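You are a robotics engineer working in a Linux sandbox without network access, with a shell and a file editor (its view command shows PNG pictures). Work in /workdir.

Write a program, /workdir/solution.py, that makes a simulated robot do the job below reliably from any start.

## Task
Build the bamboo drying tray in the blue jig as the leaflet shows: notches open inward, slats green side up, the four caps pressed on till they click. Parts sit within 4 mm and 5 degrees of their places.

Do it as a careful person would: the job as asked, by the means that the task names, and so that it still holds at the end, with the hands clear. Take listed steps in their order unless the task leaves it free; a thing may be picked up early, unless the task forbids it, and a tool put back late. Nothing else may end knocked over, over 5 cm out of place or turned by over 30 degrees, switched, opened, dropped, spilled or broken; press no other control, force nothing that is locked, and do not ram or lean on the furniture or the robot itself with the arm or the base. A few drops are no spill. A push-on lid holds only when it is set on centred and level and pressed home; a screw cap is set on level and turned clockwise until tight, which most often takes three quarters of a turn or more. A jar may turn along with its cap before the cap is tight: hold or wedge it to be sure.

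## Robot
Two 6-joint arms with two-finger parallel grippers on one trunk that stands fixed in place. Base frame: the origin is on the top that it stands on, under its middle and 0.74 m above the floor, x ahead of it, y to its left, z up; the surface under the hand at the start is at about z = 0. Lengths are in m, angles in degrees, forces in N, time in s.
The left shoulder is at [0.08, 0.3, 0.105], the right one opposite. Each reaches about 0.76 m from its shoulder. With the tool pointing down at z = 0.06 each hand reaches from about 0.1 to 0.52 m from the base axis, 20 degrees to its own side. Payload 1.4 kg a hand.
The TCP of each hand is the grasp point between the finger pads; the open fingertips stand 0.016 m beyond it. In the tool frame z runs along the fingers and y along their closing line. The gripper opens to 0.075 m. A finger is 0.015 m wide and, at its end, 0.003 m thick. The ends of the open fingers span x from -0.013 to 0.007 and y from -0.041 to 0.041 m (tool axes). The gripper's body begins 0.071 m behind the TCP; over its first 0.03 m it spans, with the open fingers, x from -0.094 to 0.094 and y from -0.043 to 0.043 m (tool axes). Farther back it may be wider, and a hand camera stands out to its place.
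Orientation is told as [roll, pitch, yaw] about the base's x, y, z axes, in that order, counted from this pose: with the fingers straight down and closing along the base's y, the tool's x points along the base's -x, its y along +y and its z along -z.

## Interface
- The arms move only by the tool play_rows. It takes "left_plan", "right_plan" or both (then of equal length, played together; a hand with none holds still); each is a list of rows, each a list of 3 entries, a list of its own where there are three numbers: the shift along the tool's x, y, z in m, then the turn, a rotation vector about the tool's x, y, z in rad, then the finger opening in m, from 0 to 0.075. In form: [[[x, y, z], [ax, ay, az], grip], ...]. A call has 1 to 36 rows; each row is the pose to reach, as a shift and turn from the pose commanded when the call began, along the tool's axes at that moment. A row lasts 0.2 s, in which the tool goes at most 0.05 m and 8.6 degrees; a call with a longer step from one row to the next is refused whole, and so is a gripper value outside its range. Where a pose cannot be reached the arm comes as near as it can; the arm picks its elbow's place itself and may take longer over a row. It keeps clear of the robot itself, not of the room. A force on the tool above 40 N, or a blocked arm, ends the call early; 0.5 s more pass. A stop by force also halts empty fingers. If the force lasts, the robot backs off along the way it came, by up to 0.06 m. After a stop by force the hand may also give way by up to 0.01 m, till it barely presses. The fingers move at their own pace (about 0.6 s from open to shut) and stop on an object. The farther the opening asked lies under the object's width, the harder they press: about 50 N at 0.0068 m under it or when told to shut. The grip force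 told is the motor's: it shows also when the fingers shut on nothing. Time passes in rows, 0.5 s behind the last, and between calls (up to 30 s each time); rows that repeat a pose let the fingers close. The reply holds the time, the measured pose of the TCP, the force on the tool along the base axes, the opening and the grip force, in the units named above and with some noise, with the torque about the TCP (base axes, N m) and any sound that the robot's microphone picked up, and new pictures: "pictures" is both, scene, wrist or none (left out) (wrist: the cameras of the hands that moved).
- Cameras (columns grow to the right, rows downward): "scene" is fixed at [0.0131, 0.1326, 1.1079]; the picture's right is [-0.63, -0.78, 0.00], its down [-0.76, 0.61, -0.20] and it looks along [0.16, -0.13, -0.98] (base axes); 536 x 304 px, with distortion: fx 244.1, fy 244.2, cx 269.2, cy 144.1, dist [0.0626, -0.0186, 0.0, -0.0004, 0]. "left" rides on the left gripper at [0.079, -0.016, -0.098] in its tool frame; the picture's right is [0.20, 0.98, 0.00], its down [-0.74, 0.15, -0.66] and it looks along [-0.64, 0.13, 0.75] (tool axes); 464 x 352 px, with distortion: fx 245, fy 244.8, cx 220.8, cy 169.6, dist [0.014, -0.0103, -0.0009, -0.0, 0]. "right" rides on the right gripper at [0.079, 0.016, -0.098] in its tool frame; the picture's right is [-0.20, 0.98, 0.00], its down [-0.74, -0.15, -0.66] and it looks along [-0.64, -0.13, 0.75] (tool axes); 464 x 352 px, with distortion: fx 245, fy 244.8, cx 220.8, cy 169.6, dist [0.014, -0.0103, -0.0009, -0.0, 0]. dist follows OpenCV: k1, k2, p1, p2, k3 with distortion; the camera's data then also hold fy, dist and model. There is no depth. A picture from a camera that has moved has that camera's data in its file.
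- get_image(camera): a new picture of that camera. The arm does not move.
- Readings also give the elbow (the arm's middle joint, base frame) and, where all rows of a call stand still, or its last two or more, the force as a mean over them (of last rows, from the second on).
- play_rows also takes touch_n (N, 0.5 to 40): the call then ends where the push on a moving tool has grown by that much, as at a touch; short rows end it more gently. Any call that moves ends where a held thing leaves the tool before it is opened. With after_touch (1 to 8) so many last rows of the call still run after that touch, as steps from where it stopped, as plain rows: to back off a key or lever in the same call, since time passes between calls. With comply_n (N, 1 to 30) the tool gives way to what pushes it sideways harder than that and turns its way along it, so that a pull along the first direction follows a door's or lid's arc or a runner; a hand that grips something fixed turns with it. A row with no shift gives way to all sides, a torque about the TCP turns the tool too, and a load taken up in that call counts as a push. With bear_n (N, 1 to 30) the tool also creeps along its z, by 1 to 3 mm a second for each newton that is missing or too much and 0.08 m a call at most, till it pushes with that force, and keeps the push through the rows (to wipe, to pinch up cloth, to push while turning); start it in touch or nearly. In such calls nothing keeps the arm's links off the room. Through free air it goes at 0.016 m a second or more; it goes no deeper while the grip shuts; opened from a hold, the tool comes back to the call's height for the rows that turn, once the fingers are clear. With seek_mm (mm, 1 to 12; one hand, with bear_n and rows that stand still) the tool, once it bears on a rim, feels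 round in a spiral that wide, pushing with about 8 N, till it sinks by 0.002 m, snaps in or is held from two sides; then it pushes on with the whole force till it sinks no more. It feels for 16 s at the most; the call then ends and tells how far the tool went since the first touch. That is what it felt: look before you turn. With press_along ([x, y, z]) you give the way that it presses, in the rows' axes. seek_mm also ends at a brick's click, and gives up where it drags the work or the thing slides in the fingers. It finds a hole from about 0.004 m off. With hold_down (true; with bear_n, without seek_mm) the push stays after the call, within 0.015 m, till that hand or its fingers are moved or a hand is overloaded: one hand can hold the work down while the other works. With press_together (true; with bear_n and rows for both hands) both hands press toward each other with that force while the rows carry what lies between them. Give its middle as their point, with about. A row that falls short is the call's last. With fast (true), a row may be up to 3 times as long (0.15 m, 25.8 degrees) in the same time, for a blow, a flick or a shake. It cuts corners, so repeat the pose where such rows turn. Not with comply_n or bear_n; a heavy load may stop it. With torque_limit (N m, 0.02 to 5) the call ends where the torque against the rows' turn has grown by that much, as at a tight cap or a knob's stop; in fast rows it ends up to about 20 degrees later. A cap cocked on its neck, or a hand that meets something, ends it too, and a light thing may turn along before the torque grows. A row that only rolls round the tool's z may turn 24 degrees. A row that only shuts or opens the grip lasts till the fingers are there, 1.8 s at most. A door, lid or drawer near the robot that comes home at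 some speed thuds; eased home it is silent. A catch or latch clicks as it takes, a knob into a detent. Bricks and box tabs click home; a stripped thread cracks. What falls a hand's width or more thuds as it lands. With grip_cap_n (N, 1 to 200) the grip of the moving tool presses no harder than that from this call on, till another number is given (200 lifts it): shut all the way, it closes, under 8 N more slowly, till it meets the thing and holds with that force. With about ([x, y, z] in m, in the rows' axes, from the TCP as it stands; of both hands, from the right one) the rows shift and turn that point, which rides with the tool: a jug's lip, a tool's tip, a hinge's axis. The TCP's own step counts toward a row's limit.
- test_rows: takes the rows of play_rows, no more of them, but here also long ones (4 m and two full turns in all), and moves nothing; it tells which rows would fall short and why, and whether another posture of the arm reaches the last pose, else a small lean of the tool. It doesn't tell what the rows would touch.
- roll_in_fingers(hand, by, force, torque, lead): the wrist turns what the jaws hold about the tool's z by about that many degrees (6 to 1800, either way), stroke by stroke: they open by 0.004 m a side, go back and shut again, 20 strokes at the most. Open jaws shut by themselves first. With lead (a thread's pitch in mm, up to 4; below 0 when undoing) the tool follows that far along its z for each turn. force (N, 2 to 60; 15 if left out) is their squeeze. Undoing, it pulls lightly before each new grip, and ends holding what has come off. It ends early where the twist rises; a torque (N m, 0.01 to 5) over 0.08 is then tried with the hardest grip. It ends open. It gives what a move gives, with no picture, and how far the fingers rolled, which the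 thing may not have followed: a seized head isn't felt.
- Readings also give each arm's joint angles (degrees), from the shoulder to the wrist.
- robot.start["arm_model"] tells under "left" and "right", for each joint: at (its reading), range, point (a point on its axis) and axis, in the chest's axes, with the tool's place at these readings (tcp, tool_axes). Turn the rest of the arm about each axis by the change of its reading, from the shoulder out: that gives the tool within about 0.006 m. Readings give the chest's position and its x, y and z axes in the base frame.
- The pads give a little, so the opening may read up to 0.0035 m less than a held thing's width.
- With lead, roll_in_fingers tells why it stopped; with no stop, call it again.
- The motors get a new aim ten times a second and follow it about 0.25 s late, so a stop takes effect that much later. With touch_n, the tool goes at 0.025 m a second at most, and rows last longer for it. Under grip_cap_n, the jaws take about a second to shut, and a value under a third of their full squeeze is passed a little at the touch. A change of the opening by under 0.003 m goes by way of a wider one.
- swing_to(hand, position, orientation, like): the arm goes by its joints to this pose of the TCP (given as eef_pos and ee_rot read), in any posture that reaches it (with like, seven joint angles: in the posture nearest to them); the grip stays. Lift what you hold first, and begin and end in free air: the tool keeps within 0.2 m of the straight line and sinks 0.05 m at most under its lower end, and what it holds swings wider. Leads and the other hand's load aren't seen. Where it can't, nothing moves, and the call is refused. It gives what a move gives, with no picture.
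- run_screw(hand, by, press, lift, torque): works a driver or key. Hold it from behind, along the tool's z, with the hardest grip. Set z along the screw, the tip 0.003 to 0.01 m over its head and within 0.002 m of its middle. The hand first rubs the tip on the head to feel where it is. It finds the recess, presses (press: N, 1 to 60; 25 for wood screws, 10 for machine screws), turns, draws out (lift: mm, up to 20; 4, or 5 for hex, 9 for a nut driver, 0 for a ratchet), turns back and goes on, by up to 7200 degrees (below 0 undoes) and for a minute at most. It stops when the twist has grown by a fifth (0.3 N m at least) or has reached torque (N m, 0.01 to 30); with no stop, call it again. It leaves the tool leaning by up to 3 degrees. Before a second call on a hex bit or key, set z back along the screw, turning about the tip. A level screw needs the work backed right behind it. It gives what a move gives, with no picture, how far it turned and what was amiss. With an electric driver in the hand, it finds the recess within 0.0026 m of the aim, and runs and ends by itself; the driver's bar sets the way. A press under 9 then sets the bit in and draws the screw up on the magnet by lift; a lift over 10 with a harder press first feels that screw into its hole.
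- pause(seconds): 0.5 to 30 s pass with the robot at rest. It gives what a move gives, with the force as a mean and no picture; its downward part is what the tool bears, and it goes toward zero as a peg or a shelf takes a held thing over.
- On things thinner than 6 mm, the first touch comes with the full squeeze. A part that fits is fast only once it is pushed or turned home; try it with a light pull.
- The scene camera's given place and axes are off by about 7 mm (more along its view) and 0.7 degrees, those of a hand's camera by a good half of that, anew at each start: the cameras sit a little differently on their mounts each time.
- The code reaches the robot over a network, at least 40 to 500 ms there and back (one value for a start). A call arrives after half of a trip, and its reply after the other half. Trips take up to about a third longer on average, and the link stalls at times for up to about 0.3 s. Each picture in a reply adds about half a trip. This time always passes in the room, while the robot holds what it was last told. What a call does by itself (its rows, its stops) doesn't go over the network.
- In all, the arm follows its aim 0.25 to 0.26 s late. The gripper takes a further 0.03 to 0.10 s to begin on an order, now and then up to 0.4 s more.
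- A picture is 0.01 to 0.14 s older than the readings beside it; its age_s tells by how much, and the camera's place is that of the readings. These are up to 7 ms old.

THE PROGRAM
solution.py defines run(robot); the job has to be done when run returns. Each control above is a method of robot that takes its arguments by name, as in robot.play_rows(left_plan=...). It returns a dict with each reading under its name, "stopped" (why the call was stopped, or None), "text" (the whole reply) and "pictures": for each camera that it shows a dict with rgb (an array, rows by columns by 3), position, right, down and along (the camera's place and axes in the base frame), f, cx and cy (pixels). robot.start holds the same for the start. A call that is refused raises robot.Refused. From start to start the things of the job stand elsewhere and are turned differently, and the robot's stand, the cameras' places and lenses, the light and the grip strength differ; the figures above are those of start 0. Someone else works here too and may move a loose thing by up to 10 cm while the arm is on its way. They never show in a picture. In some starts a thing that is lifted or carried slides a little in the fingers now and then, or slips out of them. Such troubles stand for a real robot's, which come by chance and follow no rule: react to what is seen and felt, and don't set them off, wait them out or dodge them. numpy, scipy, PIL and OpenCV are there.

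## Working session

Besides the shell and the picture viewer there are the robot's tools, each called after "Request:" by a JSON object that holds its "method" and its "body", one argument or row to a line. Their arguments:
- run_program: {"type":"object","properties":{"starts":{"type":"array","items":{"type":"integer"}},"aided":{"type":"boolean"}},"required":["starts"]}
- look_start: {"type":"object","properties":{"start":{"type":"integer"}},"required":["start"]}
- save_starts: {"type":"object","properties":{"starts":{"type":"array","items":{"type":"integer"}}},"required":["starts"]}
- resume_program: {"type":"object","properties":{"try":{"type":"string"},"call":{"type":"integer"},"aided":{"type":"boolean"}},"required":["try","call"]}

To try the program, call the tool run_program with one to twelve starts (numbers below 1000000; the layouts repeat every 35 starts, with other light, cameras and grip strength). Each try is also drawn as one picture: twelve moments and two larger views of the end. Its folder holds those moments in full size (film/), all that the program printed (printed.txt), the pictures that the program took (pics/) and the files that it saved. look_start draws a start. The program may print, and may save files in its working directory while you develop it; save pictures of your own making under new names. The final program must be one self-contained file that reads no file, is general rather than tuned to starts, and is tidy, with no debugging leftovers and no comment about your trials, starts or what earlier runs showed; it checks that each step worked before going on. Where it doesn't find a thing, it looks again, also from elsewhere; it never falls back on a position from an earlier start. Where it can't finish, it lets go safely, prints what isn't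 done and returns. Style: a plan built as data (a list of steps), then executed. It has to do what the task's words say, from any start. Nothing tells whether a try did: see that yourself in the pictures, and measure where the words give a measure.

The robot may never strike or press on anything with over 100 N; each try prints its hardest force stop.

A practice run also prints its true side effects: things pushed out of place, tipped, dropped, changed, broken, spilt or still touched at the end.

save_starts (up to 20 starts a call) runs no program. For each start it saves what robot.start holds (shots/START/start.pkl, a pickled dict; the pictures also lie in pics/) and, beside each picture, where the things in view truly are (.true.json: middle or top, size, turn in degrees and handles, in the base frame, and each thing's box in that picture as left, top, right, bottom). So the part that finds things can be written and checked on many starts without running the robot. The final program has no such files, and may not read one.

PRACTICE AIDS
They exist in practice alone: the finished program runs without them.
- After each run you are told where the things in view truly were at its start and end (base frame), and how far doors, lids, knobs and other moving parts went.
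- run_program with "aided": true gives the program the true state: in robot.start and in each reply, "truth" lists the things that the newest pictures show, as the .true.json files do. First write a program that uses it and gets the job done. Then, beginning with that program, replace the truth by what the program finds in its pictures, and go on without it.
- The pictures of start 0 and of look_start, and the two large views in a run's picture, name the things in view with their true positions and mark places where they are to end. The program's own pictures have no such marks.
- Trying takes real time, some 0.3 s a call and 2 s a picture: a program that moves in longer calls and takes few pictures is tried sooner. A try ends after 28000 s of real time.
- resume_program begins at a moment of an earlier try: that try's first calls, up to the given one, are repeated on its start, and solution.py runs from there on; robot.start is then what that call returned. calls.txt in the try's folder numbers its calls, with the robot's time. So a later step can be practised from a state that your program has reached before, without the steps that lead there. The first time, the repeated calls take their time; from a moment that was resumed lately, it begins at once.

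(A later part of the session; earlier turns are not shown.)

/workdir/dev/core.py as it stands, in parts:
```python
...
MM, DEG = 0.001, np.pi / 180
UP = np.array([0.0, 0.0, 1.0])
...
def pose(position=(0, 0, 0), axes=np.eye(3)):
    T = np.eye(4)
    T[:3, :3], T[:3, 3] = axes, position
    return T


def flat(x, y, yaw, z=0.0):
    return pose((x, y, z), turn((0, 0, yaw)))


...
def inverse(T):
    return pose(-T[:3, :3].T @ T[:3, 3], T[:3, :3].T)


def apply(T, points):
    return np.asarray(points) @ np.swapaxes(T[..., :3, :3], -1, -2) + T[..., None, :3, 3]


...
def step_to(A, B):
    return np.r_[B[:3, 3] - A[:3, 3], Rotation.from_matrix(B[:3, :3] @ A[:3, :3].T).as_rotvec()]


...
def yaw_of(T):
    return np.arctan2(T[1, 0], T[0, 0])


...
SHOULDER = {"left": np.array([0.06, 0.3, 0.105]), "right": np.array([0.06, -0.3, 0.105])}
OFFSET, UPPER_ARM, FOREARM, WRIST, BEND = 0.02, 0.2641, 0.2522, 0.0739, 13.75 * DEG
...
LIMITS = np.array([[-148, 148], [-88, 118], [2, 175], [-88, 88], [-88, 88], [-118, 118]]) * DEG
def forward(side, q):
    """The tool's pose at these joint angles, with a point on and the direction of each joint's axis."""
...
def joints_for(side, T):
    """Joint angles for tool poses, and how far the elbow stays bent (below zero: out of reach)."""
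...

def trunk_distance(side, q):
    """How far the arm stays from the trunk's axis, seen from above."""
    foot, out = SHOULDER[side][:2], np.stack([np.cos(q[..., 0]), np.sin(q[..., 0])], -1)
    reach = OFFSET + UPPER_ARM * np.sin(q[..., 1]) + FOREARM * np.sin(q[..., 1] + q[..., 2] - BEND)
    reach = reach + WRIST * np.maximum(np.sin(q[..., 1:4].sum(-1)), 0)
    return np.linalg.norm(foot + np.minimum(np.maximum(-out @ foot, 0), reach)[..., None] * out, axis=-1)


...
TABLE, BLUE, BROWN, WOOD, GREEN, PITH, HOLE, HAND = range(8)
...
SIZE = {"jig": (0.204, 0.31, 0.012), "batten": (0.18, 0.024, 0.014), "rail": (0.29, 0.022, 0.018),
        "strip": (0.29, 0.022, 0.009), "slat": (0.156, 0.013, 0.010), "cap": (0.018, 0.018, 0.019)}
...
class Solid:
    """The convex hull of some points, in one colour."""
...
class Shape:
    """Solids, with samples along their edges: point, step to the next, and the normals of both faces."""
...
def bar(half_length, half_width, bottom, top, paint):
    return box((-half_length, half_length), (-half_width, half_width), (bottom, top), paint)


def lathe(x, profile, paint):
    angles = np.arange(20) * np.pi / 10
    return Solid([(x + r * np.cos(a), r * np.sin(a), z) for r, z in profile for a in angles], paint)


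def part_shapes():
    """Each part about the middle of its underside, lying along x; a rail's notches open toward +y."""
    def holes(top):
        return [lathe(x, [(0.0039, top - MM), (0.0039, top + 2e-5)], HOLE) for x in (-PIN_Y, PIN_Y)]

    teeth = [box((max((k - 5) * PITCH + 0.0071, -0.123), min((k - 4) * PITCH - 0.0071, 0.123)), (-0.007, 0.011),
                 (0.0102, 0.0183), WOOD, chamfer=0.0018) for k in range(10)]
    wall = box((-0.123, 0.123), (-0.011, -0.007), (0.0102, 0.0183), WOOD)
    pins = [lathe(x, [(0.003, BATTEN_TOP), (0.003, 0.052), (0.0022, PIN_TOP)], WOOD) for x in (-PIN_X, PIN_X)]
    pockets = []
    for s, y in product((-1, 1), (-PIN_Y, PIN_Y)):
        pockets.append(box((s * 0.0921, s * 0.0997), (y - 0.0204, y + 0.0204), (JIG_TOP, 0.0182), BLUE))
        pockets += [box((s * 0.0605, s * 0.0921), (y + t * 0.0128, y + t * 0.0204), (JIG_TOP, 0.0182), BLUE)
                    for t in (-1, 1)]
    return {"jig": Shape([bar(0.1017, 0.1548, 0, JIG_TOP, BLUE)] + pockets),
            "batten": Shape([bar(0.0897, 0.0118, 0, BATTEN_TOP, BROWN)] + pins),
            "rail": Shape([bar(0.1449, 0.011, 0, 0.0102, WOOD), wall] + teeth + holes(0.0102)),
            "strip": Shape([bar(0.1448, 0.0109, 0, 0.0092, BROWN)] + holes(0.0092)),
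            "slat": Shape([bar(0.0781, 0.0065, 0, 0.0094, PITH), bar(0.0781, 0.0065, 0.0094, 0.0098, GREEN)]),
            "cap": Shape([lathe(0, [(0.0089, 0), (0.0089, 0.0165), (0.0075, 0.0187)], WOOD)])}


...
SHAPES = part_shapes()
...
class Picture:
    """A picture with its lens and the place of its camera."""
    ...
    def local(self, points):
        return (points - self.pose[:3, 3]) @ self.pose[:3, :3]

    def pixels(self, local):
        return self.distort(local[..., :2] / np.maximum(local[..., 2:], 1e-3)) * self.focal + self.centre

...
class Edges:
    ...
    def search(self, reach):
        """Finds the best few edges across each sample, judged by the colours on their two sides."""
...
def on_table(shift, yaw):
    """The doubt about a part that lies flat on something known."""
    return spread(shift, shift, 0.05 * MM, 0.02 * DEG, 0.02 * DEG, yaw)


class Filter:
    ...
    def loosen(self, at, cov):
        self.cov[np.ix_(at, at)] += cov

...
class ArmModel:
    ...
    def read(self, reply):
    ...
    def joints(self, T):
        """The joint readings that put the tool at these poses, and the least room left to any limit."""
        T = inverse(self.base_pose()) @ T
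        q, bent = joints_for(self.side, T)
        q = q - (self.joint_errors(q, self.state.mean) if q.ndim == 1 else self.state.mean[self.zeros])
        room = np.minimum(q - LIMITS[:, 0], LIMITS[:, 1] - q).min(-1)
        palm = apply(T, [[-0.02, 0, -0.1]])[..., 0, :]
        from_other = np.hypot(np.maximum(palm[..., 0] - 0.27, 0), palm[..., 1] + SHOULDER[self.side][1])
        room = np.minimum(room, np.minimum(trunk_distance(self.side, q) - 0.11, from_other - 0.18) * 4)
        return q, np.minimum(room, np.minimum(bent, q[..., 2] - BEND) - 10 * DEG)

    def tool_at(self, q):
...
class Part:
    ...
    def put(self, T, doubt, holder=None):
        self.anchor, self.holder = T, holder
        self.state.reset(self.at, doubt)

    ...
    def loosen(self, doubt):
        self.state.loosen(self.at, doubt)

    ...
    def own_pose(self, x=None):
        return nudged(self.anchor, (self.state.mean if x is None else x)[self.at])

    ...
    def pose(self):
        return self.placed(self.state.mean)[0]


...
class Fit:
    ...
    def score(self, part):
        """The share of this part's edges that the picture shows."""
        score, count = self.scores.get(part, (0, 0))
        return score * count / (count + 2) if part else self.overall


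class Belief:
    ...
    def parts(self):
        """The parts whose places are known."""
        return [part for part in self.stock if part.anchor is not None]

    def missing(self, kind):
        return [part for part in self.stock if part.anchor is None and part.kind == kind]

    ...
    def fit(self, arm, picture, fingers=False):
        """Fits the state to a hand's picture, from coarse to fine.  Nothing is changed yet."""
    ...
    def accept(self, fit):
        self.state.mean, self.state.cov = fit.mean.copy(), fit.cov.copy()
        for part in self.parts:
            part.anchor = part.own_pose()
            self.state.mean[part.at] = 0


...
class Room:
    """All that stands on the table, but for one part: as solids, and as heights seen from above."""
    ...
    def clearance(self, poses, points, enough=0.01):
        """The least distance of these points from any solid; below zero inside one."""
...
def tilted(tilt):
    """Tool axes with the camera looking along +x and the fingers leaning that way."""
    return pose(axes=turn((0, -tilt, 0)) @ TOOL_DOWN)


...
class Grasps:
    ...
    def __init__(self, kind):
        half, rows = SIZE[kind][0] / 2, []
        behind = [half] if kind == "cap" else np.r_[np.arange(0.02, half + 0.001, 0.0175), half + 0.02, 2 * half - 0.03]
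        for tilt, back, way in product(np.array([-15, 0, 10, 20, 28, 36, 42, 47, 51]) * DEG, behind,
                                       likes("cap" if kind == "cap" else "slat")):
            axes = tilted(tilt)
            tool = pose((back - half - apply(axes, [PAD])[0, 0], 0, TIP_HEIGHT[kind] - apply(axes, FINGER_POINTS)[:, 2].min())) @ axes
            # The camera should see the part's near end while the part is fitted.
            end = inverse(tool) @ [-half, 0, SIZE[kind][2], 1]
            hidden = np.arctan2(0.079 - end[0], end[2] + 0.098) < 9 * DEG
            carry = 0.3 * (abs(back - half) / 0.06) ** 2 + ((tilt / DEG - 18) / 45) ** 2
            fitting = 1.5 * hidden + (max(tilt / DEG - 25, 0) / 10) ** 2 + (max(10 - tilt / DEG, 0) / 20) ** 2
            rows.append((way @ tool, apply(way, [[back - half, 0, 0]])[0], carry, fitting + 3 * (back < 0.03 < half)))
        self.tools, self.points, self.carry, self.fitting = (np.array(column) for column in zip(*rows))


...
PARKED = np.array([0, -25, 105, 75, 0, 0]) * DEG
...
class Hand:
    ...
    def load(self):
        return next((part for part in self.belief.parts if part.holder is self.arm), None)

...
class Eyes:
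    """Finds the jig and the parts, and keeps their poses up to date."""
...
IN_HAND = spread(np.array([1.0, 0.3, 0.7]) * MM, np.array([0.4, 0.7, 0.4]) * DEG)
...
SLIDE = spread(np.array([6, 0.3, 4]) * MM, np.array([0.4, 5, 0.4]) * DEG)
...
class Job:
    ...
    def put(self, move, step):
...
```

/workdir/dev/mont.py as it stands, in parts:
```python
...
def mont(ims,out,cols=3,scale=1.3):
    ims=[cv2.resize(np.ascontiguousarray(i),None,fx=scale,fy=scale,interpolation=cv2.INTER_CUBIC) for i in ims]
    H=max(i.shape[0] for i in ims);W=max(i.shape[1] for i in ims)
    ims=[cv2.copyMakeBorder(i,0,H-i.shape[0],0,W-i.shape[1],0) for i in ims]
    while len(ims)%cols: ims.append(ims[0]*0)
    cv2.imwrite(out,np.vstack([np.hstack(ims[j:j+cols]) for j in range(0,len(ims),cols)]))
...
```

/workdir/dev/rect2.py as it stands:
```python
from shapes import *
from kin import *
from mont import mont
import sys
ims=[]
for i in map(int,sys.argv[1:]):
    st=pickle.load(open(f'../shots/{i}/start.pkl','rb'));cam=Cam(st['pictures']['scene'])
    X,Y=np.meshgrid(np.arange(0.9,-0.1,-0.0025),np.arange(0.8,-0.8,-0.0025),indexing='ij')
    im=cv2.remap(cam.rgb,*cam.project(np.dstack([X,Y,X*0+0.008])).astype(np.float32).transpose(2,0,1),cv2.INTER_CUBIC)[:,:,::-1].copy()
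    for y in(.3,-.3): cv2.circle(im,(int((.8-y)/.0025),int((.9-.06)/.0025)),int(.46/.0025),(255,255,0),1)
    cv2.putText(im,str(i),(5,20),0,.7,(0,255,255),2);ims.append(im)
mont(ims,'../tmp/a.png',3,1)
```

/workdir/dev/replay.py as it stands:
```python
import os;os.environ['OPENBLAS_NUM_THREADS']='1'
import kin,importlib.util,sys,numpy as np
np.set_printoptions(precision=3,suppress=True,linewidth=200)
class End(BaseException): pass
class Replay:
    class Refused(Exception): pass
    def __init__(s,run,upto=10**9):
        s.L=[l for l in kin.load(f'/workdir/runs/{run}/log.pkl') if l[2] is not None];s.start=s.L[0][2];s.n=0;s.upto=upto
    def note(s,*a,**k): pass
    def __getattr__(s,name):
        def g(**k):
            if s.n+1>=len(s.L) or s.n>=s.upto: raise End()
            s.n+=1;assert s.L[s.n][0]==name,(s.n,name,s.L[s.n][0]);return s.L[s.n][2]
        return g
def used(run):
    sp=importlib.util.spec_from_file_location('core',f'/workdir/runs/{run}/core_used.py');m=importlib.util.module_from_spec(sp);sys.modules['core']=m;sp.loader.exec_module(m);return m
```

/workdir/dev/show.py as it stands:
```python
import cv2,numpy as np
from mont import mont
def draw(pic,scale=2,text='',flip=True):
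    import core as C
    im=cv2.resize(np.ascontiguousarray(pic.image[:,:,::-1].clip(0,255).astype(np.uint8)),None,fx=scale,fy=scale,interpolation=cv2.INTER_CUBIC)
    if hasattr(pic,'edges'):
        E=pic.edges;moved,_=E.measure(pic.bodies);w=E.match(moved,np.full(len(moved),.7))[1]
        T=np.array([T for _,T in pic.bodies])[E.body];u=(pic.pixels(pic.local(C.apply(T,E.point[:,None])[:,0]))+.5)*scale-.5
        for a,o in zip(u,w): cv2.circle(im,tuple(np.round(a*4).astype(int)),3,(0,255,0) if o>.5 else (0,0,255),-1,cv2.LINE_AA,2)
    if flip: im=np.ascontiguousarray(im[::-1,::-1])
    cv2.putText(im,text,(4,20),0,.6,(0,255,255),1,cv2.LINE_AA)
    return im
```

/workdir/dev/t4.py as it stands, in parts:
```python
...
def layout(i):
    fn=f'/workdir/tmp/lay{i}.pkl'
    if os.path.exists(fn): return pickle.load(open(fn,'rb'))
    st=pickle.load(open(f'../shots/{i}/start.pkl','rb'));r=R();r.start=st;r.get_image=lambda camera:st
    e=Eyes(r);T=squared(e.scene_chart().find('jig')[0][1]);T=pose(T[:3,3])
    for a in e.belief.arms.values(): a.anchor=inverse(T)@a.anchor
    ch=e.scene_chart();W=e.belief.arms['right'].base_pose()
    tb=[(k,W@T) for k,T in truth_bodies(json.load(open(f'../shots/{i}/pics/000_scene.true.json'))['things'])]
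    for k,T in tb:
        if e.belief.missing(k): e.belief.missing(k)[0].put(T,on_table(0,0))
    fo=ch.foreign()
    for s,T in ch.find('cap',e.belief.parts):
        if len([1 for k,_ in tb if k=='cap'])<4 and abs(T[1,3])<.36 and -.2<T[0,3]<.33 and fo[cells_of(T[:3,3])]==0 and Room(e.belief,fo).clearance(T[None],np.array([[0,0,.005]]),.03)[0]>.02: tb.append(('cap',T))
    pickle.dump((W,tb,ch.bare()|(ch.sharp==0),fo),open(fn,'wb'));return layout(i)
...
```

```bash
cd /workdir/dev; grep -v trial ../runs/010_start2/printed.txt | cut -c1-150 | grep -v settle | sed -n '/the slat at/,$p' | head -70; cat t3.py | head -30; cat mont.py
```

```text
the slat at x = +0.000, y = -0.108 of the jig: left cost 1.5 tilt 20 at -0.026 swing 0 opening 0.026 final True call 121
   look 0.83 [0.93] 323
   look 0.77 [0.89] 335
  at grasp [ 1.3  0.8  1.1 -0.  -0.4 -0. ]
  width 0.0117 [-0.3  0.2 -0.  -0.   0.1  0. ]
   look 0.76 [0.83] 206
   in hand [-0.5 -0.   0.6 -0.1 -0.6  0.2] [0.32 0.15 0.49 0.35 0.36 0.2 ]
   look 0.78 [0.48, 0.56] 223
   in hand [-1.6  0.5  3.1  0.8 -1.7  0.2] [0.53 0.19 0.81 0.48 0.54 0.23]
   look 0.78 [0.63, 0.62] 224
   in hand [-0.2  0.1  0.6  0.5 -0.  -0.2] [0.39 0.15 0.6  0.43 0.38 0.21]
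  miss [[-0.1, 1.4, 10.0], [-0.1, 1.4, 10.1]]
   look 0.76 [0.6, 0.61] 223
   in hand [-0.1  0.   0.3  0.3  0.  -0.1] [0.35 0.14 0.51 0.41 0.33 0.19]
  miss [[0.4, 1.7, 7.2], [0.4, 2.2, 6.4]]
   look 0.76 [0.61, 0.63] 221
   in hand [-0.1  0.   0.2  0.3 -0.1 -0.1] [0.33 0.13 0.47 0.38 0.31 0.19]
  miss [[-1.0, 0.9, 10.4], [-1.0, 0.5, 10.8]]
   look 0.78 [0.68, 0.65] 213
   in hand [-0.1  0.   0.3  0.5 -0.1 -0.1] [0.32 0.13 0.45 0.36 0.34 0.18]
  miss [[0.6, -0.2, 15.3], [0.6, -0.5, 16.2]]
   look 0.78 [0.63, 0.62] 187
   in hand [-0.1 -0.   0.1  0.3 -0.1 -0. ] [0.4  0.12 0.43 0.35 0.31 0.18]
  down [[-1.2, -0.4, 1.4], [-1.2, -0.3, 0.8]] [-2.1, 4.1, -1.4]
   look 0.74 [0.77] 167
  result [[-1.8, -8.0, 1.2], [-2.0, -2.9, -3.1]] [0.79 0.86 0.94 1.03 0.73 0.66]
the slat at x = +0.000, y = -0.108 of the jig: right cost 0.0 tilt 20 at -0.026 swing 0 opening 0.026 final True call 137
   look 0.80 [0.85] 145
   look 0.72 [0.49] 260
  at grasp [-0.1 -0.8 -0.3 -0.2  0.1  0.1]
  width 0.0118 [-0.1  0.6  0.3  0.2  0.   0.1]
   look 0.74 [0.52, 0.51] 175
   in hand [-1.4 -0.5 -1.4 -0.2  0.5 -0.2] [0.44 0.17 0.54 0.37 0.4  0.21]
   look 0.74 [0.51, 0.56] 170
   in hand [-0.8  0.1 -0.5  0.1  0.5  0. ] [0.68 0.22 0.89 0.52 0.57 0.26]
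   look 0.74 [0.51, 0.51] 167
   in hand [-0.1 -0.  -0.   0.   0.1  0. ] [0.51 0.18 0.7  0.51 0.4  0.23]
  miss [[-2.2, -0.8, 10.7], [-2.2, -0.5, 9.5]]
   look 0.74 [0.51, 0.5] 158
   in hand [-0. -0.  0.  0.  0. -0.] [0.46 0.16 0.62 0.5  0.36 0.22]
  miss [[0.1, 0.5, 10.7], [0.1, 0.8, 10.1]]
   look 0.73 [0.5, 0.5] 164
   in hand [ 0. -0. -0.  0.  0. -0.] [0.43 0.15 0.58 0.5  0.33 0.21]
  miss [[-0.6, 0.5, 11.4], [-0.6, 0.3, 11.3]]
   look 0.76 [0.51, 0.57] 157
   in hand [ 3.6  0.4 -3.3  1.1  1.2  0.1] [0.91 0.22 0.84 0.54 0.57 0.29]
  down [[-4.0, 0.9, 7.9], [-4.0, 0.1, 4.7]] [2.9, 2.1, 4.1]
   look 0.77 [0.76] 191
  result [[-3.1, -1.0, 6.0], [-3.2, 0.0, 1.4]] [0.5  0.4  0.45 1.03 0.72 0.63]
the slat at x = +0.000, y = -0.108 of the jig: right cost 0.0 tilt 20 at -0.026 swing 0 opening 0.026 final True call 152
   look 0.80 [0.89] 62
   look 0.77 [0.88] 171
  at grasp [ 0.4  0.2  1.6  0.4 -0.2  0.1]
  width 0.0116 [-0.4 -0.2 -0.1 -0.1  0.1 -0. ]
   look 0.74 [0.49, 0.5] 191
   in hand [-0.2 -0.1  0.3  0.1 -0.4 -0.2] [0.5  0.17 0.57 0.38 0.44 0.22]
   look 0.75 [0.51, 0.56] 200
   in hand [-2.5 -0.2  1.7  0.  -0.1 -0.1] [0.68 0.21 0.95 0.54 0.6  0.25]
   look 0.74 [0.53, 0.51] 197
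   in hand [-0.  -0.1  0.1  0.   0.   0. ] [0.51 0.17 0.76 0.53 0.43 0.22]
  miss [[0.1, 0.1, 11.2], [0.1, 0.4, 10.7]]
   look 0.75 [0.64, 0.65] 169
   in hand [ 0.3  0.  -0.4  0.3  0.2 -0. ] [0.53 0.16 0.63 0.46 0.42 0.22]
  down [[0.2, -0.3, -0.3], [0.2, -0.5, -0.3]] [-0.2, 0.5, 0.7]
   look 0.79 [0.61, 0.83] 169
  result [[-8.2, -9.1, -11.2], [-8.2, -9.7, -11.3]] [1.9  1.83 2.05 3.77 2.15 1.84]
the slat at x = +0.000, y = -0.108 of the jig: right cost 0.0 tilt 20 at -0.026 swing 0 opening 0.073 final True call 164
   look 0.74 [0.07, 0.63] 58
TROUBLE the slat has been moved
the slat at x = +0.000, y = -0.108 of the jig: left cost 1.5 tilt 20 at 0.026 swing 0 opening 0.026 final True call 167
from replay import *
import time,pickle
from core import *
from t2 import cimg,mark
from show import *
from shapes import truth_bodies
ims=[]
for run in sys.argv[1:]:
    R=Replay(run);t=time.time();e=globals()['run_']=__import__('core').run(R);print('time',time.time()-t,len(e.shots))
    ch=Chart();B=e.belief
    for hand,reply,p in e.shots:
        hand.arm.read(reply);p.pose=hand.arm.camera(B.state.mean)[0];ch.add(p,e.clear[hand.side])
    im=cimg(ch);W=B.arms['right'].base_pose()
    for k in COUNT:
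        t=time.time();f=ch.find(k,B.parts);print(k,[round(s,2) for s,_ in f],round(time.time()-t,1))
        for s,T in f[:COUNT[k]+2]: mark(im,k,T,{'strip':(255,0,0),'batten':(0,0,255),'rail':(0,255,255),'slat':(255,255,0),'cap':(255,0,255)}[k])
    ims+=[cimg(ch)[::-1,::-1],im[::-1,::-1]]
mont(ims,'../tmp/a.png',2,1.3)
import cv2,glob,numpy as np,sys
def mont(ims,out,cols=3,scale=1.3):
    ims=[cv2.resize(np.ascontiguousarray(i),None,fx=scale,fy=scale,interpolation=cv2.INTER_CUBIC) for i in ims]
    H=max(i.shape[0] for i in ims);W=max(i.shape[1] for i in ims)
    ims=[cv2.copyMakeBorder(i,0,H-i.shape[0],0,W-i.shape[1],0) for i in ims]
    while len(ims)%cols: ims.append(ims[0]*0)
    cv2.imwrite(out,np.vstack([np.hstack(ims[j:j+cols]) for j in range(0,len(ims),cols)]))
if __name__=='__main__':
    run=sys.argv[1];a=int(sys.argv[2]);b=int(sys.argv[3]);cols=int(sys.argv[4]);sc=float(sys.argv[5])
    fs=[f for f in sorted(glob.glob(run+'/pics/*.png')) if '000_' not in f][a:b]
    print(fs)
    ims=[]
    for f in fs:
        im=cv2.imread(f)
        if 'scene' not in f: im=np.ascontiguousarray(im[::-1,::-1])
        cv2.putText(im,f.split('/')[-1][:-4],(3,12),0,0.4,(0,255,255),1);ims.append(im)
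    mont(ims,'/workdir/tmp/a.png',cols,sc)
```

```bash
cd /workdir/dev; cat > v1.py <<'E'
"""replay run with its own core, keep the looks (picture + prior) for offline refits"""
from replay import *
import pickle,copy
run=sys.argv[1];C=used(run);R=Replay(run);out=[]
C.log=lambda *a:None
orig=C.Eyes.look
def look(self,hand,part=None,doubts=()):
    out.append((R.n,hand.side,hand.reply,pickle.dumps((self.belief,part,doubts))))
    return orig(self,hand,part,doubts)
C.Eyes.look=look
try: C.run(R)
except End: pass
pickle.dump(out,open(f'../tmp/looks_{run}.pkl','wb'));print(len(out))
E
(python3 v1.py 010_start2 & python3 v1.py 010_start4; wait)
```

```text
Not done: the slat at x = +0.000, y = -0.108 of the jig
88
Not done: the slat at x = +0.000, y = -0.108 of the jig
94
```

```bash
cd /workdir/dev; cat > v2.py <<'E'
from replay import *
import pickle
from core import *
from show import *
L=pickle.load(open(f'../tmp/looks_{sys.argv[1]}.pkl','rb'));ims=[]
want=list(map(int,sys.argv[2:]))
for n,side,reply,blob in L:
    B,part,doubts=pickle.loads(blob)
    if not want: print(n,side,part.kind,bool(part.holder),end=' | ');continue
    if n not in want: continue
    p=Picture(reply['pictures'][side])
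    if doubts: part.loosen(doubts[0])
    f=B.fit(B.arms[side],p);raw=Picture(reply['pictures'][side])
    ims+=[draw(raw,2,str(n))[100:704,100:828],draw(p,2,'%.2f'%f.score(part))[100:704,100:828]]
if want: mont(ims,'../tmp/a.png',2,1)
E
python3 v2.py 010_start2; python3 v2.py 010_start2 126 129 157
```

```text
31 left batten False | 32 left batten False | 35 left batten True | 36 left batten True | 37 left batten True | 38 left batten True | 39 left batten True | 40 left batten True | 41 left batten True | 42 left batten True | 46 left batten False | 48 left batten False | 49 left batten False | 52 left batten True | 54 left batten True | 55 left batten True | 59 left batten False | 61 right batten False | 62 right batten False | 65 right batten True | 66 right batten True | 67 right batten True | 68 right batten True | 69 right batten True | 73 right batten False | 74 right rail False | 75 right rail False | 78 right rail True | 79 right rail True | 80 right rail True | 81 right rail True | 82 right rail True | 83 right rail True | 84 right rail True | 85 right rail True | 86 right rail True | 90 right rail False | 91 right rail False | 92 right rail False | 95 right rail True | 97 right rail True | 98 right rail True | 102 right rail False | 104 right rail False | 105 right rail False | 108 right rail True | 109 right rail True | 110 right rail True | 111 right rail True | 112 right rail True | 113 right rail True | 114 right rail True | 115 right rail True | 116 right rail True | 117 right rail True | 121 right rail False | 123 left slat False | 124 left slat False | 127 left slat True | 128 left slat True | 129 left slat True | 130 left slat True | 131 left slat True | 132 left slat True | 133 left slat True | 137 left slat False | 139 right slat False | 140 right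 slat False | 143 right slat True | 144 right slat True | 145 right slat True | 146 right slat True | 147 right slat True | 148 right slat True | 152 right slat False | 153 right slat False | 154 right slat False | 157 right slat True | 158 right slat True | 159 right slat True | 160 right slat True | 164 right slat False | 165 right slat False | 169 left slat False | 170 left slat False | 173 left slat True | 175 left slat True | 176 left slat True | 177 left slat True | 178 left slat True | 179 left slat True | 180 left slat True | 181 left slat True | 185 left slat False | 
```

View /workdir/tmp/a.png

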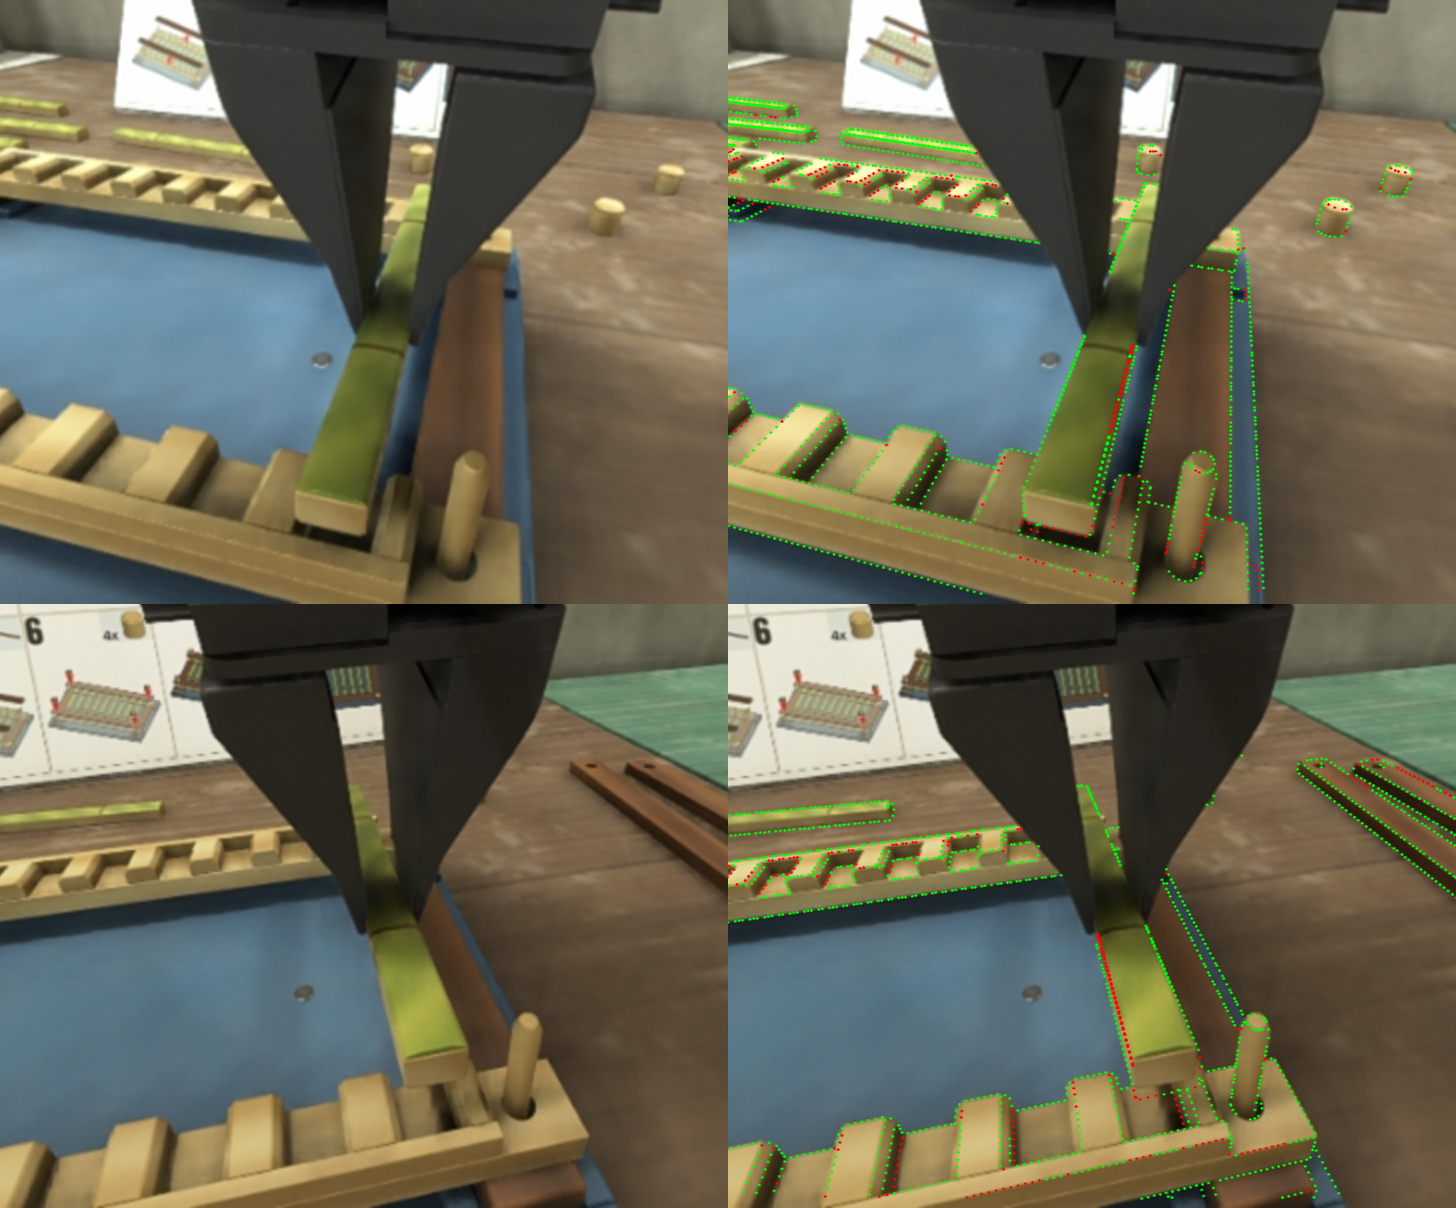

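```bash
cd /workdir/dev; cat > v3.py <<'E'
from replay import *
import pickle
from core import *
from show import *
ims=[]
for run in('010_start2','010_start4'):
  L=pickle.load(open(f'../tmp/looks_{run}.pkl','rb'))
  for n,side,reply,blob in L:
    B,part,doubts=pickle.loads(blob)
    if part.kind!='slat' or part.holder or part.pose[2,3]>.003 or side not in reply['pictures']: continue
    p=Picture(reply['pictures'][side]);f=B.fit(B.arms[side],p);B.accept(f)
    T=part.pose;c=apply(inverse(T),p.pose[None,:3,3])[0];s=np.sign(c[0])
    if abs(c[0])<.085: continue
    Y,Z=np.meshgrid(np.arange(-10,10,.05)*MM,np.arange(14,-4,-.05)*MM)
    P=apply(T,np.dstack([Y*0+s*.0781,Y,Z]));im=cv2.remap(np.asarray(reply['pictures'][side]['rgb']),p.pixels(p.local(P)).astype(np.float32),None,cv2.INTER_CUBIC)[:,:,::-1].copy()
    im=cv2.convertScaleAbs(im,alpha=1.3)
    for y in(-6.5,6.5):
        for z in(0,9.8): cv2.drawMarker(im,(int((y+10)*20),int((14-z)*20)),(0,0,255),0,10)
    cv2.putText(im,f'{run[-1]} {n} {np.round(c*1000)}',(3,14),0,.5,(0,255,255));ims.append(im)
print(len(ims));mont(ims[:12],'../tmp/a.png',4,.9)
E
python3 v3.py
```

```text
10
```

View /workdir/tmp/a.png

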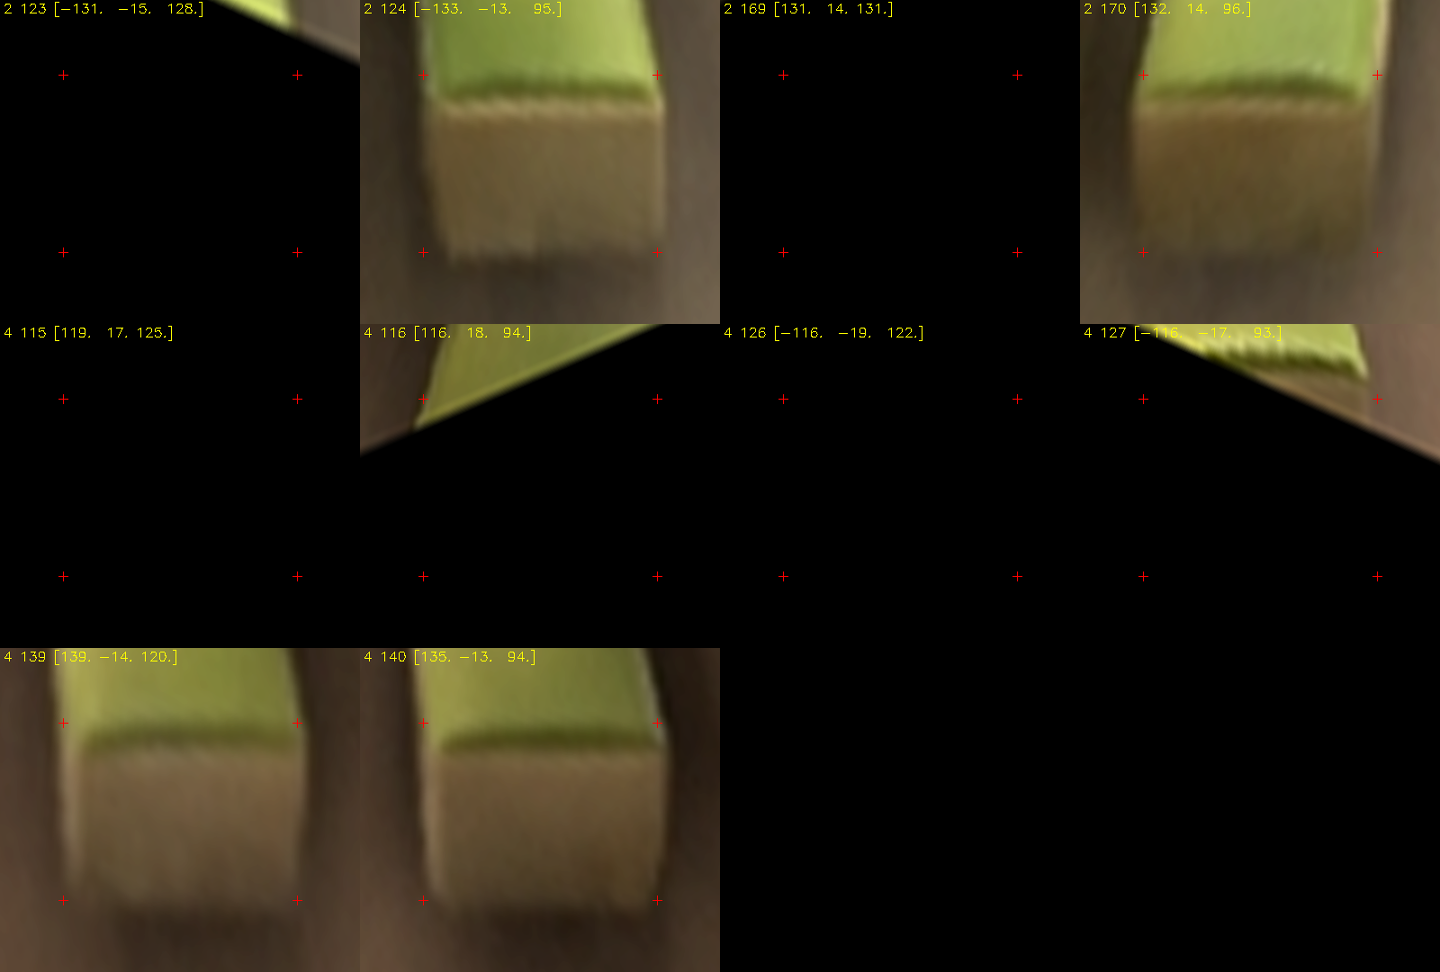

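```bash
cd /workdir/dev; cat > v4.py <<'E'
from replay import *
import pickle,core
from core import *
def prism(levels,paint): return Solid([(u*x,v*y,z) for x,y,z in levels for u in(-1,1) for v in(-1,1)],paint)
def slat(b,t,h,top,L=.0781,e=.0016): return Shape([prism([(L,b,0),(L,t,h)],PITH),prism([(L,t,h),(L-e,.003,top)],GREEN)])
V={'old':SHAPES['slat'],'a':slat(.0062,.0065,.0087,.0099),'b':slat(.0058,.0065,.0087,.0099),'c':slat(.0062,.0066,.0084,.0099),'d':slat(.0065,.0065,.0087,.0099),'e':slat(.0062,.0065,.009,.0099)}
data=[]
for run in('010_start2','010_start4'):
  first=None
  for n,side,reply,blob in pickle.load(open(f'../tmp/looks_{run}.pkl','rb')):
    B,part,doubts=pickle.loads(blob)
    if part.kind!='slat' or not part.holder: first=None;continue
    if first is None: first=part.own_pose()
    data.append((run,n,side,reply,blob,first))
for name,sh in V.items():
    SHAPES['slat']=sh;res=[]
    for run,n,side,reply,blob,first in data[::2]:
        B,part,doubts=pickle.loads(blob);part.put(first,IN_HAND,part.holder);p=Picture(reply['pictures'][side])
        f=B.fit(B.arms[side],p);part.loosen(SLIDE);g=B.fit(B.arms[side],p)
        res.append([f.score(part),g.score(part),*step_to(first,part.own_pose(f.mean))[[0,2]]*1e3,*step_to(first,part.own_pose(g.mean))[[0,2]]*1e3])
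    res=np.array(res);print(name,res.mean(0),res.std(0),res[:,0].min());
    if name in('old','a'): print(res.T.round(2))
E
python3 v4.py
```

```text
old [ 0.658  0.671 -0.226  0.085 -0.251  0.322] [0.142 0.133 0.698 0.662 1.504 1.716] 0.45863052878951244
[[ 0.84  0.54  0.54  0.64  0.5   0.51  0.5   0.53  0.65  0.85  0.85  0.84  0.73  0.59  0.85  0.85  0.6   0.72  0.57  0.81  0.51  0.46]
 [ 0.83  0.58  0.61  0.66  0.57  0.5   0.48  0.56  0.65  0.85  0.82  0.84  0.74  0.59  0.86  0.86  0.59  0.73  0.59  0.82  0.49  0.52]
 [-0.52 -0.36  0.77  0.55 -1.07 -1.33 -1.36 -1.55  0.22 -0.48 -0.27 -0.24 -0.15  0.7  -0.4  -0.09  0.26  1.2  -0.53  0.19 -0.68  0.18]
 [ 0.56  0.53  0.45 -0.19 -1.35 -1.43 -1.27  0.47  0.16  0.86  0.56  0.59  0.36  0.25  0.98  0.66  0.1  -0.4   0.2  -0.01 -0.06 -0.12]
 [-0.81  0.21 -0.62  1.83 -2.18 -1.95 -2.98 -2.77  0.49 -0.93 -0.43 -0.8   1.46  0.68 -0.85 -0.58  0.18  1.21 -1.15  0.22  0.68  3.56]
 [ 1.18  1.96  3.11 -0.87 -2.26 -2.47 -3.39  2.1   0.43  1.87  1.21  1.36  0.11  0.45  2.1   1.4   0.36 -0.98  1.13  0.24  0.8  -2.75]]
a [ 0.793  0.836 -0.21  -0.433  0.019 -1.369] [0.135 0.071 0.568 0.491 0.936 2.135] 0.44410963849265717
[[ 0.87  0.86  0.86  0.89  0.56  0.44  0.51  0.78  0.91  0.87  0.89  0.87  0.87  0.7   0.86  0.89  0.91  0.86  0.89  0.82  0.71  0.65]
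 [ 0.86  0.86  0.85  0.9   0.68  0.7   0.72  0.8   0.9   0.87  0.88  0.88  0.86  0.7   0.86  0.89  0.91  0.83  0.9   0.78  0.89  0.86]
 [-0.37 -0.16 -0.1   0.45 -1.01  0.81 -0.37 -1.32 -1.37 -0.06 -0.08 -0.04 -0.16  0.78 -0.48 -0.29  0.19  0.17 -0.63  0.06 -0.9   0.25]
 [-0.13 -0.27 -0.27 -0.52 -1.66 -0.94 -1.95 -0.3  -0.18 -0.23 -0.32 -0.32 -0.22 -0.72  0.12 -0.17 -0.32 -0.61 -0.24 -0.1  -0.08 -0.1 ]
 [-0.16 -0.75 -0.77  1.26 -0.55  1.2   1.26 -1.3  -1.91  0.12 -0.12  0.08 -0.46  0.92 -0.62 -0.46  0.47  1.24 -0.61 -0.92  1.44  1.05]
 [-0.76  0.22  0.38 -1.27 -5.01 -6.96 -7.4  -0.79 -0.05 -0.53 -0.6  -0.84  0.17 -1.07  0.27 -0.26 -1.19 -2.01 -0.51 -0.13 -1.17 -0.61]]
b [ 0.812  0.875 -0.033 -0.818  0.569 -2.363] [0.107 0.037 0.636 0.588 1.211 1.43 ] 0.4404893984044601
c [ 0.788  0.838 -0.334 -0.422 -0.101 -1.336] [0.128 0.055 0.541 0.501 0.87  2.044] 0.4396988231791996
d [ 0.729  0.761 -0.344 -0.344 -0.48  -0.713] [0.129 0.078 0.537 0.624 1.105 1.551] 0.41142012915367504
e [ 0.794  0.83  -0.191 -0.372  0.029 -1.152] [0.122 0.071 0.618 0.571 0.93  2.126] 0.515543420101253
```

```bash
cd /workdir/dev; cat > q2.py <<'E'
from t4 import *
for i in range(35):
    W,tb,bare,fo=layout(i);st=pickle.load(open(f'../shots/{i}/start.pkl','rb'));B=Belief(st,W)
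    for k,T in tb:
        if B.missing(k): B.missing(k)[0].put(T,on_table(0,0))
    for p in B.parts[1:]:
        if p.kind=='cap': continue
        room=Room(B,fo,p);L,w,h=SIZE[p.kind];xs=np.linspace(-L/2+.01,L/2-.01,7)
        g=[[room.clearance(p.pose[None],np.array([[x,s*w/2,.005]]),.03)[0]*1e3 for x in xs] for s in(1,-1)]
        if np.min(g,0).max()<7: print(i,p.kind,p.pose[:2,3],round(yaw_of(p.pose)/DEG),np.round(g,1).tolist())
E
python3 q2.py; python3 rect2.py 10 20 22
```

```text
10 slat [0.016 0.164] 179 [[1.5, 1.9, 2.3, 2.7, 3.1, 3.5, 3.9], [14.5, 14.9, 15.3, 15.7, 16.1, 16.5, 16.9]]
20 slat [-0.017  0.15 ] 177 [[-5.0, -5.0, -5.0, -5.0, -5.0, -5.0, -5.0], [-1.9, -0.7, 0.5, 1.7, 2.9, 4.1, 5.2]]
22 slat [0.111 0.065] -90 [[15.8, 15.8, 15.8, 15.8, 15.8, 15.8, 15.8], [2.8, 2.8, 2.8, 2.8, 2.8, 2.8, 2.8]]
```

View /workdir/tmp/a.png

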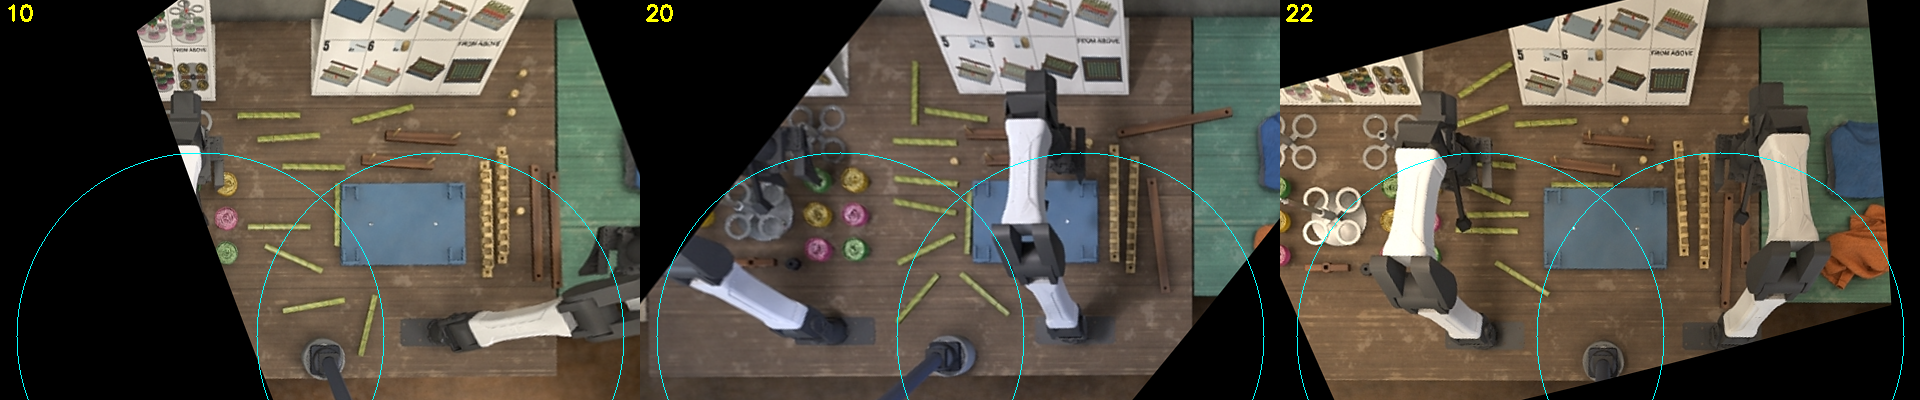

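```bash
cd /workdir; cp -r src tmp/src_v1; python3 - <<'E'
import re
def sub(fn,a,b,n=1):
    s=open(fn).read();assert s.count(a)>=1,(fn,a);open(fn,'w').write(s.replace(a,b) if n==0 else s.replace(a,b,n))
# geometry
s=open('src/a_geometry.py').read();i=s.index('def trunk_distance')
open('src/a_geometry.py','w').write(s[:i]+'''def body_gap(side, q, T):
    """The room to spare between arm and trunk, hand and upper arm, and hand and the other arm when parked."""
    foot, out = SHOULDER[side], np.stack([np.cos(q[..., 0]), np.sin(q[..., 0]), 0 * q[..., 0]], -1)
    reach = OFFSET + UPPER_ARM * np.sin(q[..., 1]) + FOREARM * np.sin(q[..., 1] + q[..., 2] - BEND)
    reach = reach + WRIST * np.maximum(np.sin(q[..., 1:4].sum(-1)), 0)
    nearest = foot + np.minimum(np.maximum(-out @ foot, 0), reach)[..., None] * out
    gaps = [np.linalg.norm(nearest[..., :2], axis=-1) - 0.11]
    upper = out * np.sin(q[..., 1:2]) + UP * np.cos(q[..., 1:2])
    camera, palm = np.moveaxis(apply(T, [[0.079, 0, -0.098], [-0.02, 0, -0.09]]), -2, 0)
    for point, least in ((camera, 0.078), (palm, 0.105)):
        point = np.maximum(point - foot - OFFSET * out, [-9, -9, 0])
        along = np.maximum((point * upper).sum(-1, keepdims=True), 0)
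        gaps.append(np.linalg.norm(point - along * upper, axis=-1) - least)
    gaps.append(np.hypot(np.maximum(palm[..., 0] - 0.27, 0), palm[..., 1] + foot[1]) - 0.18)
    return np.minimum.reduce(gaps)


''')
sub('src/d_belief.py','''        room = np.minimum(q - LIMITS[:, 0], LIMITS[:, 1] - q).min(-1)
        palm = apply(T, [[-0.02, 0, -0.1]])[..., 0, :]
        from_other = np.hypot(np.maximum(palm[..., 0] - 0.27, 0), palm[..., 1] + SHOULDER[self.side][1])
        room = np.minimum(room, np.minimum(trunk_distance(self.side, q) - 0.11, from_other - 0.18) * 4)
        return q, np.minimum(room, np.minimum(bent, q[..., 2] - BEND) - 10 * DEG)
''','''        room = np.minimum(np.minimum(q - LIMITS[:, 0], LIMITS[:, 1] - q).min(-1), 4 * body_gap(self.side, q, T))
        return q, np.minimum(room, np.minimum(bent, q[..., 2] - BEND) - 10 * DEG)
''')
sub('src/b_shapes.py','''def lathe(''','''def tapered(levels, paint):
    """Levels: half length, half width and height."""
    return Solid([(u * x, v * y, z) for x, y, z in levels for u in (-1, 1) for v in (-1, 1)], paint)


def lathe(''')
sub('src/b_shapes.py','''Shape([bar(0.0781, 0.0065, 0, 0.0094, PITH), bar(0.0781, 0.0065, 0.0094, 0.0098, GREEN)]),''',
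'''Shape([tapered([(0.0781, 0.0062, 0), (0.0781, 0.0065, 0.0088)], PITH),
                           tapered([(0.0781, 0.0065, 0.0088), (0.0765, 0.003, 0.0099)], GREEN)]),''')
sub('src/f_room.py','1.5 * hidden','2.5 * hidden')
E
python3 dev/make.py; cd dev; cat > q3.py <<'E'
import pickle,re
from core import *
out=pickle.load(open('../runs/011_start2/reach.pkl','rb'));v=[]
for z,tilt,roll,t in out:
    if 'body' not in t: continue
    m=re.search(r'short: row ([\d, ]+) \((.*)\)',t);r=.30-.01*(int(m.group(1).split(',')[0])-1)+float(re.search(r'short by ([\d.]+)',t).group(1))
    T=pose(SHOULDER['right']*[1,1,0])@flat(r,0,roll*DEG,z)@tilted(tilt*DEG);v.append(body_gap('right',joints_for('right',T)[0],T))
print(np.round(np.array(v)*1e3),body_gap('right',PARKED,forward('right',PARKED)[0]))
E
python3 q3.py
sed -i 's/out.append(.%s%d:%s%.1f t%d%s o%d%s.%(k\[:2\],j,m.side\[0\],m.cost,/out.append("%s%d:%s%.1f(%.1f) t%d%s o%d%s"%(k[:2],j,m.side[0],m.cost,[p for p in pl if p.part is m.part][0].start.min(),/' t4.py
(python3 t4.py $(seq 0 2 34) > ../tmp/t4a.txt & python3 t4.py $(seq 1 2 34) > ../tmp/t4b.txt; wait) 2>&1 | tail; sort -n ../tmp/t4a.txt ../tmp/t4b.txt
```

```text
[-15.  -2.   5. -13. -18. -23. -11.   2.   3. -14. -13. -15.  -5.   6.
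 -14. -17.  -9. -13.  -9.   6. -17. -17. -15. -30.  -9.   7. -19. -30.
 -21. -10.  -8.  -8. -29. -18.   1.  -5.   2. -25.  -9.   0.  -2.   2.
 -14.  -0.  -4.  -4.  -4.   6.] 0.05123998322955299
Still running in the background as job /tmp/bash_jobs.1000/c4a6f07a1e6b (pid 3680).
```

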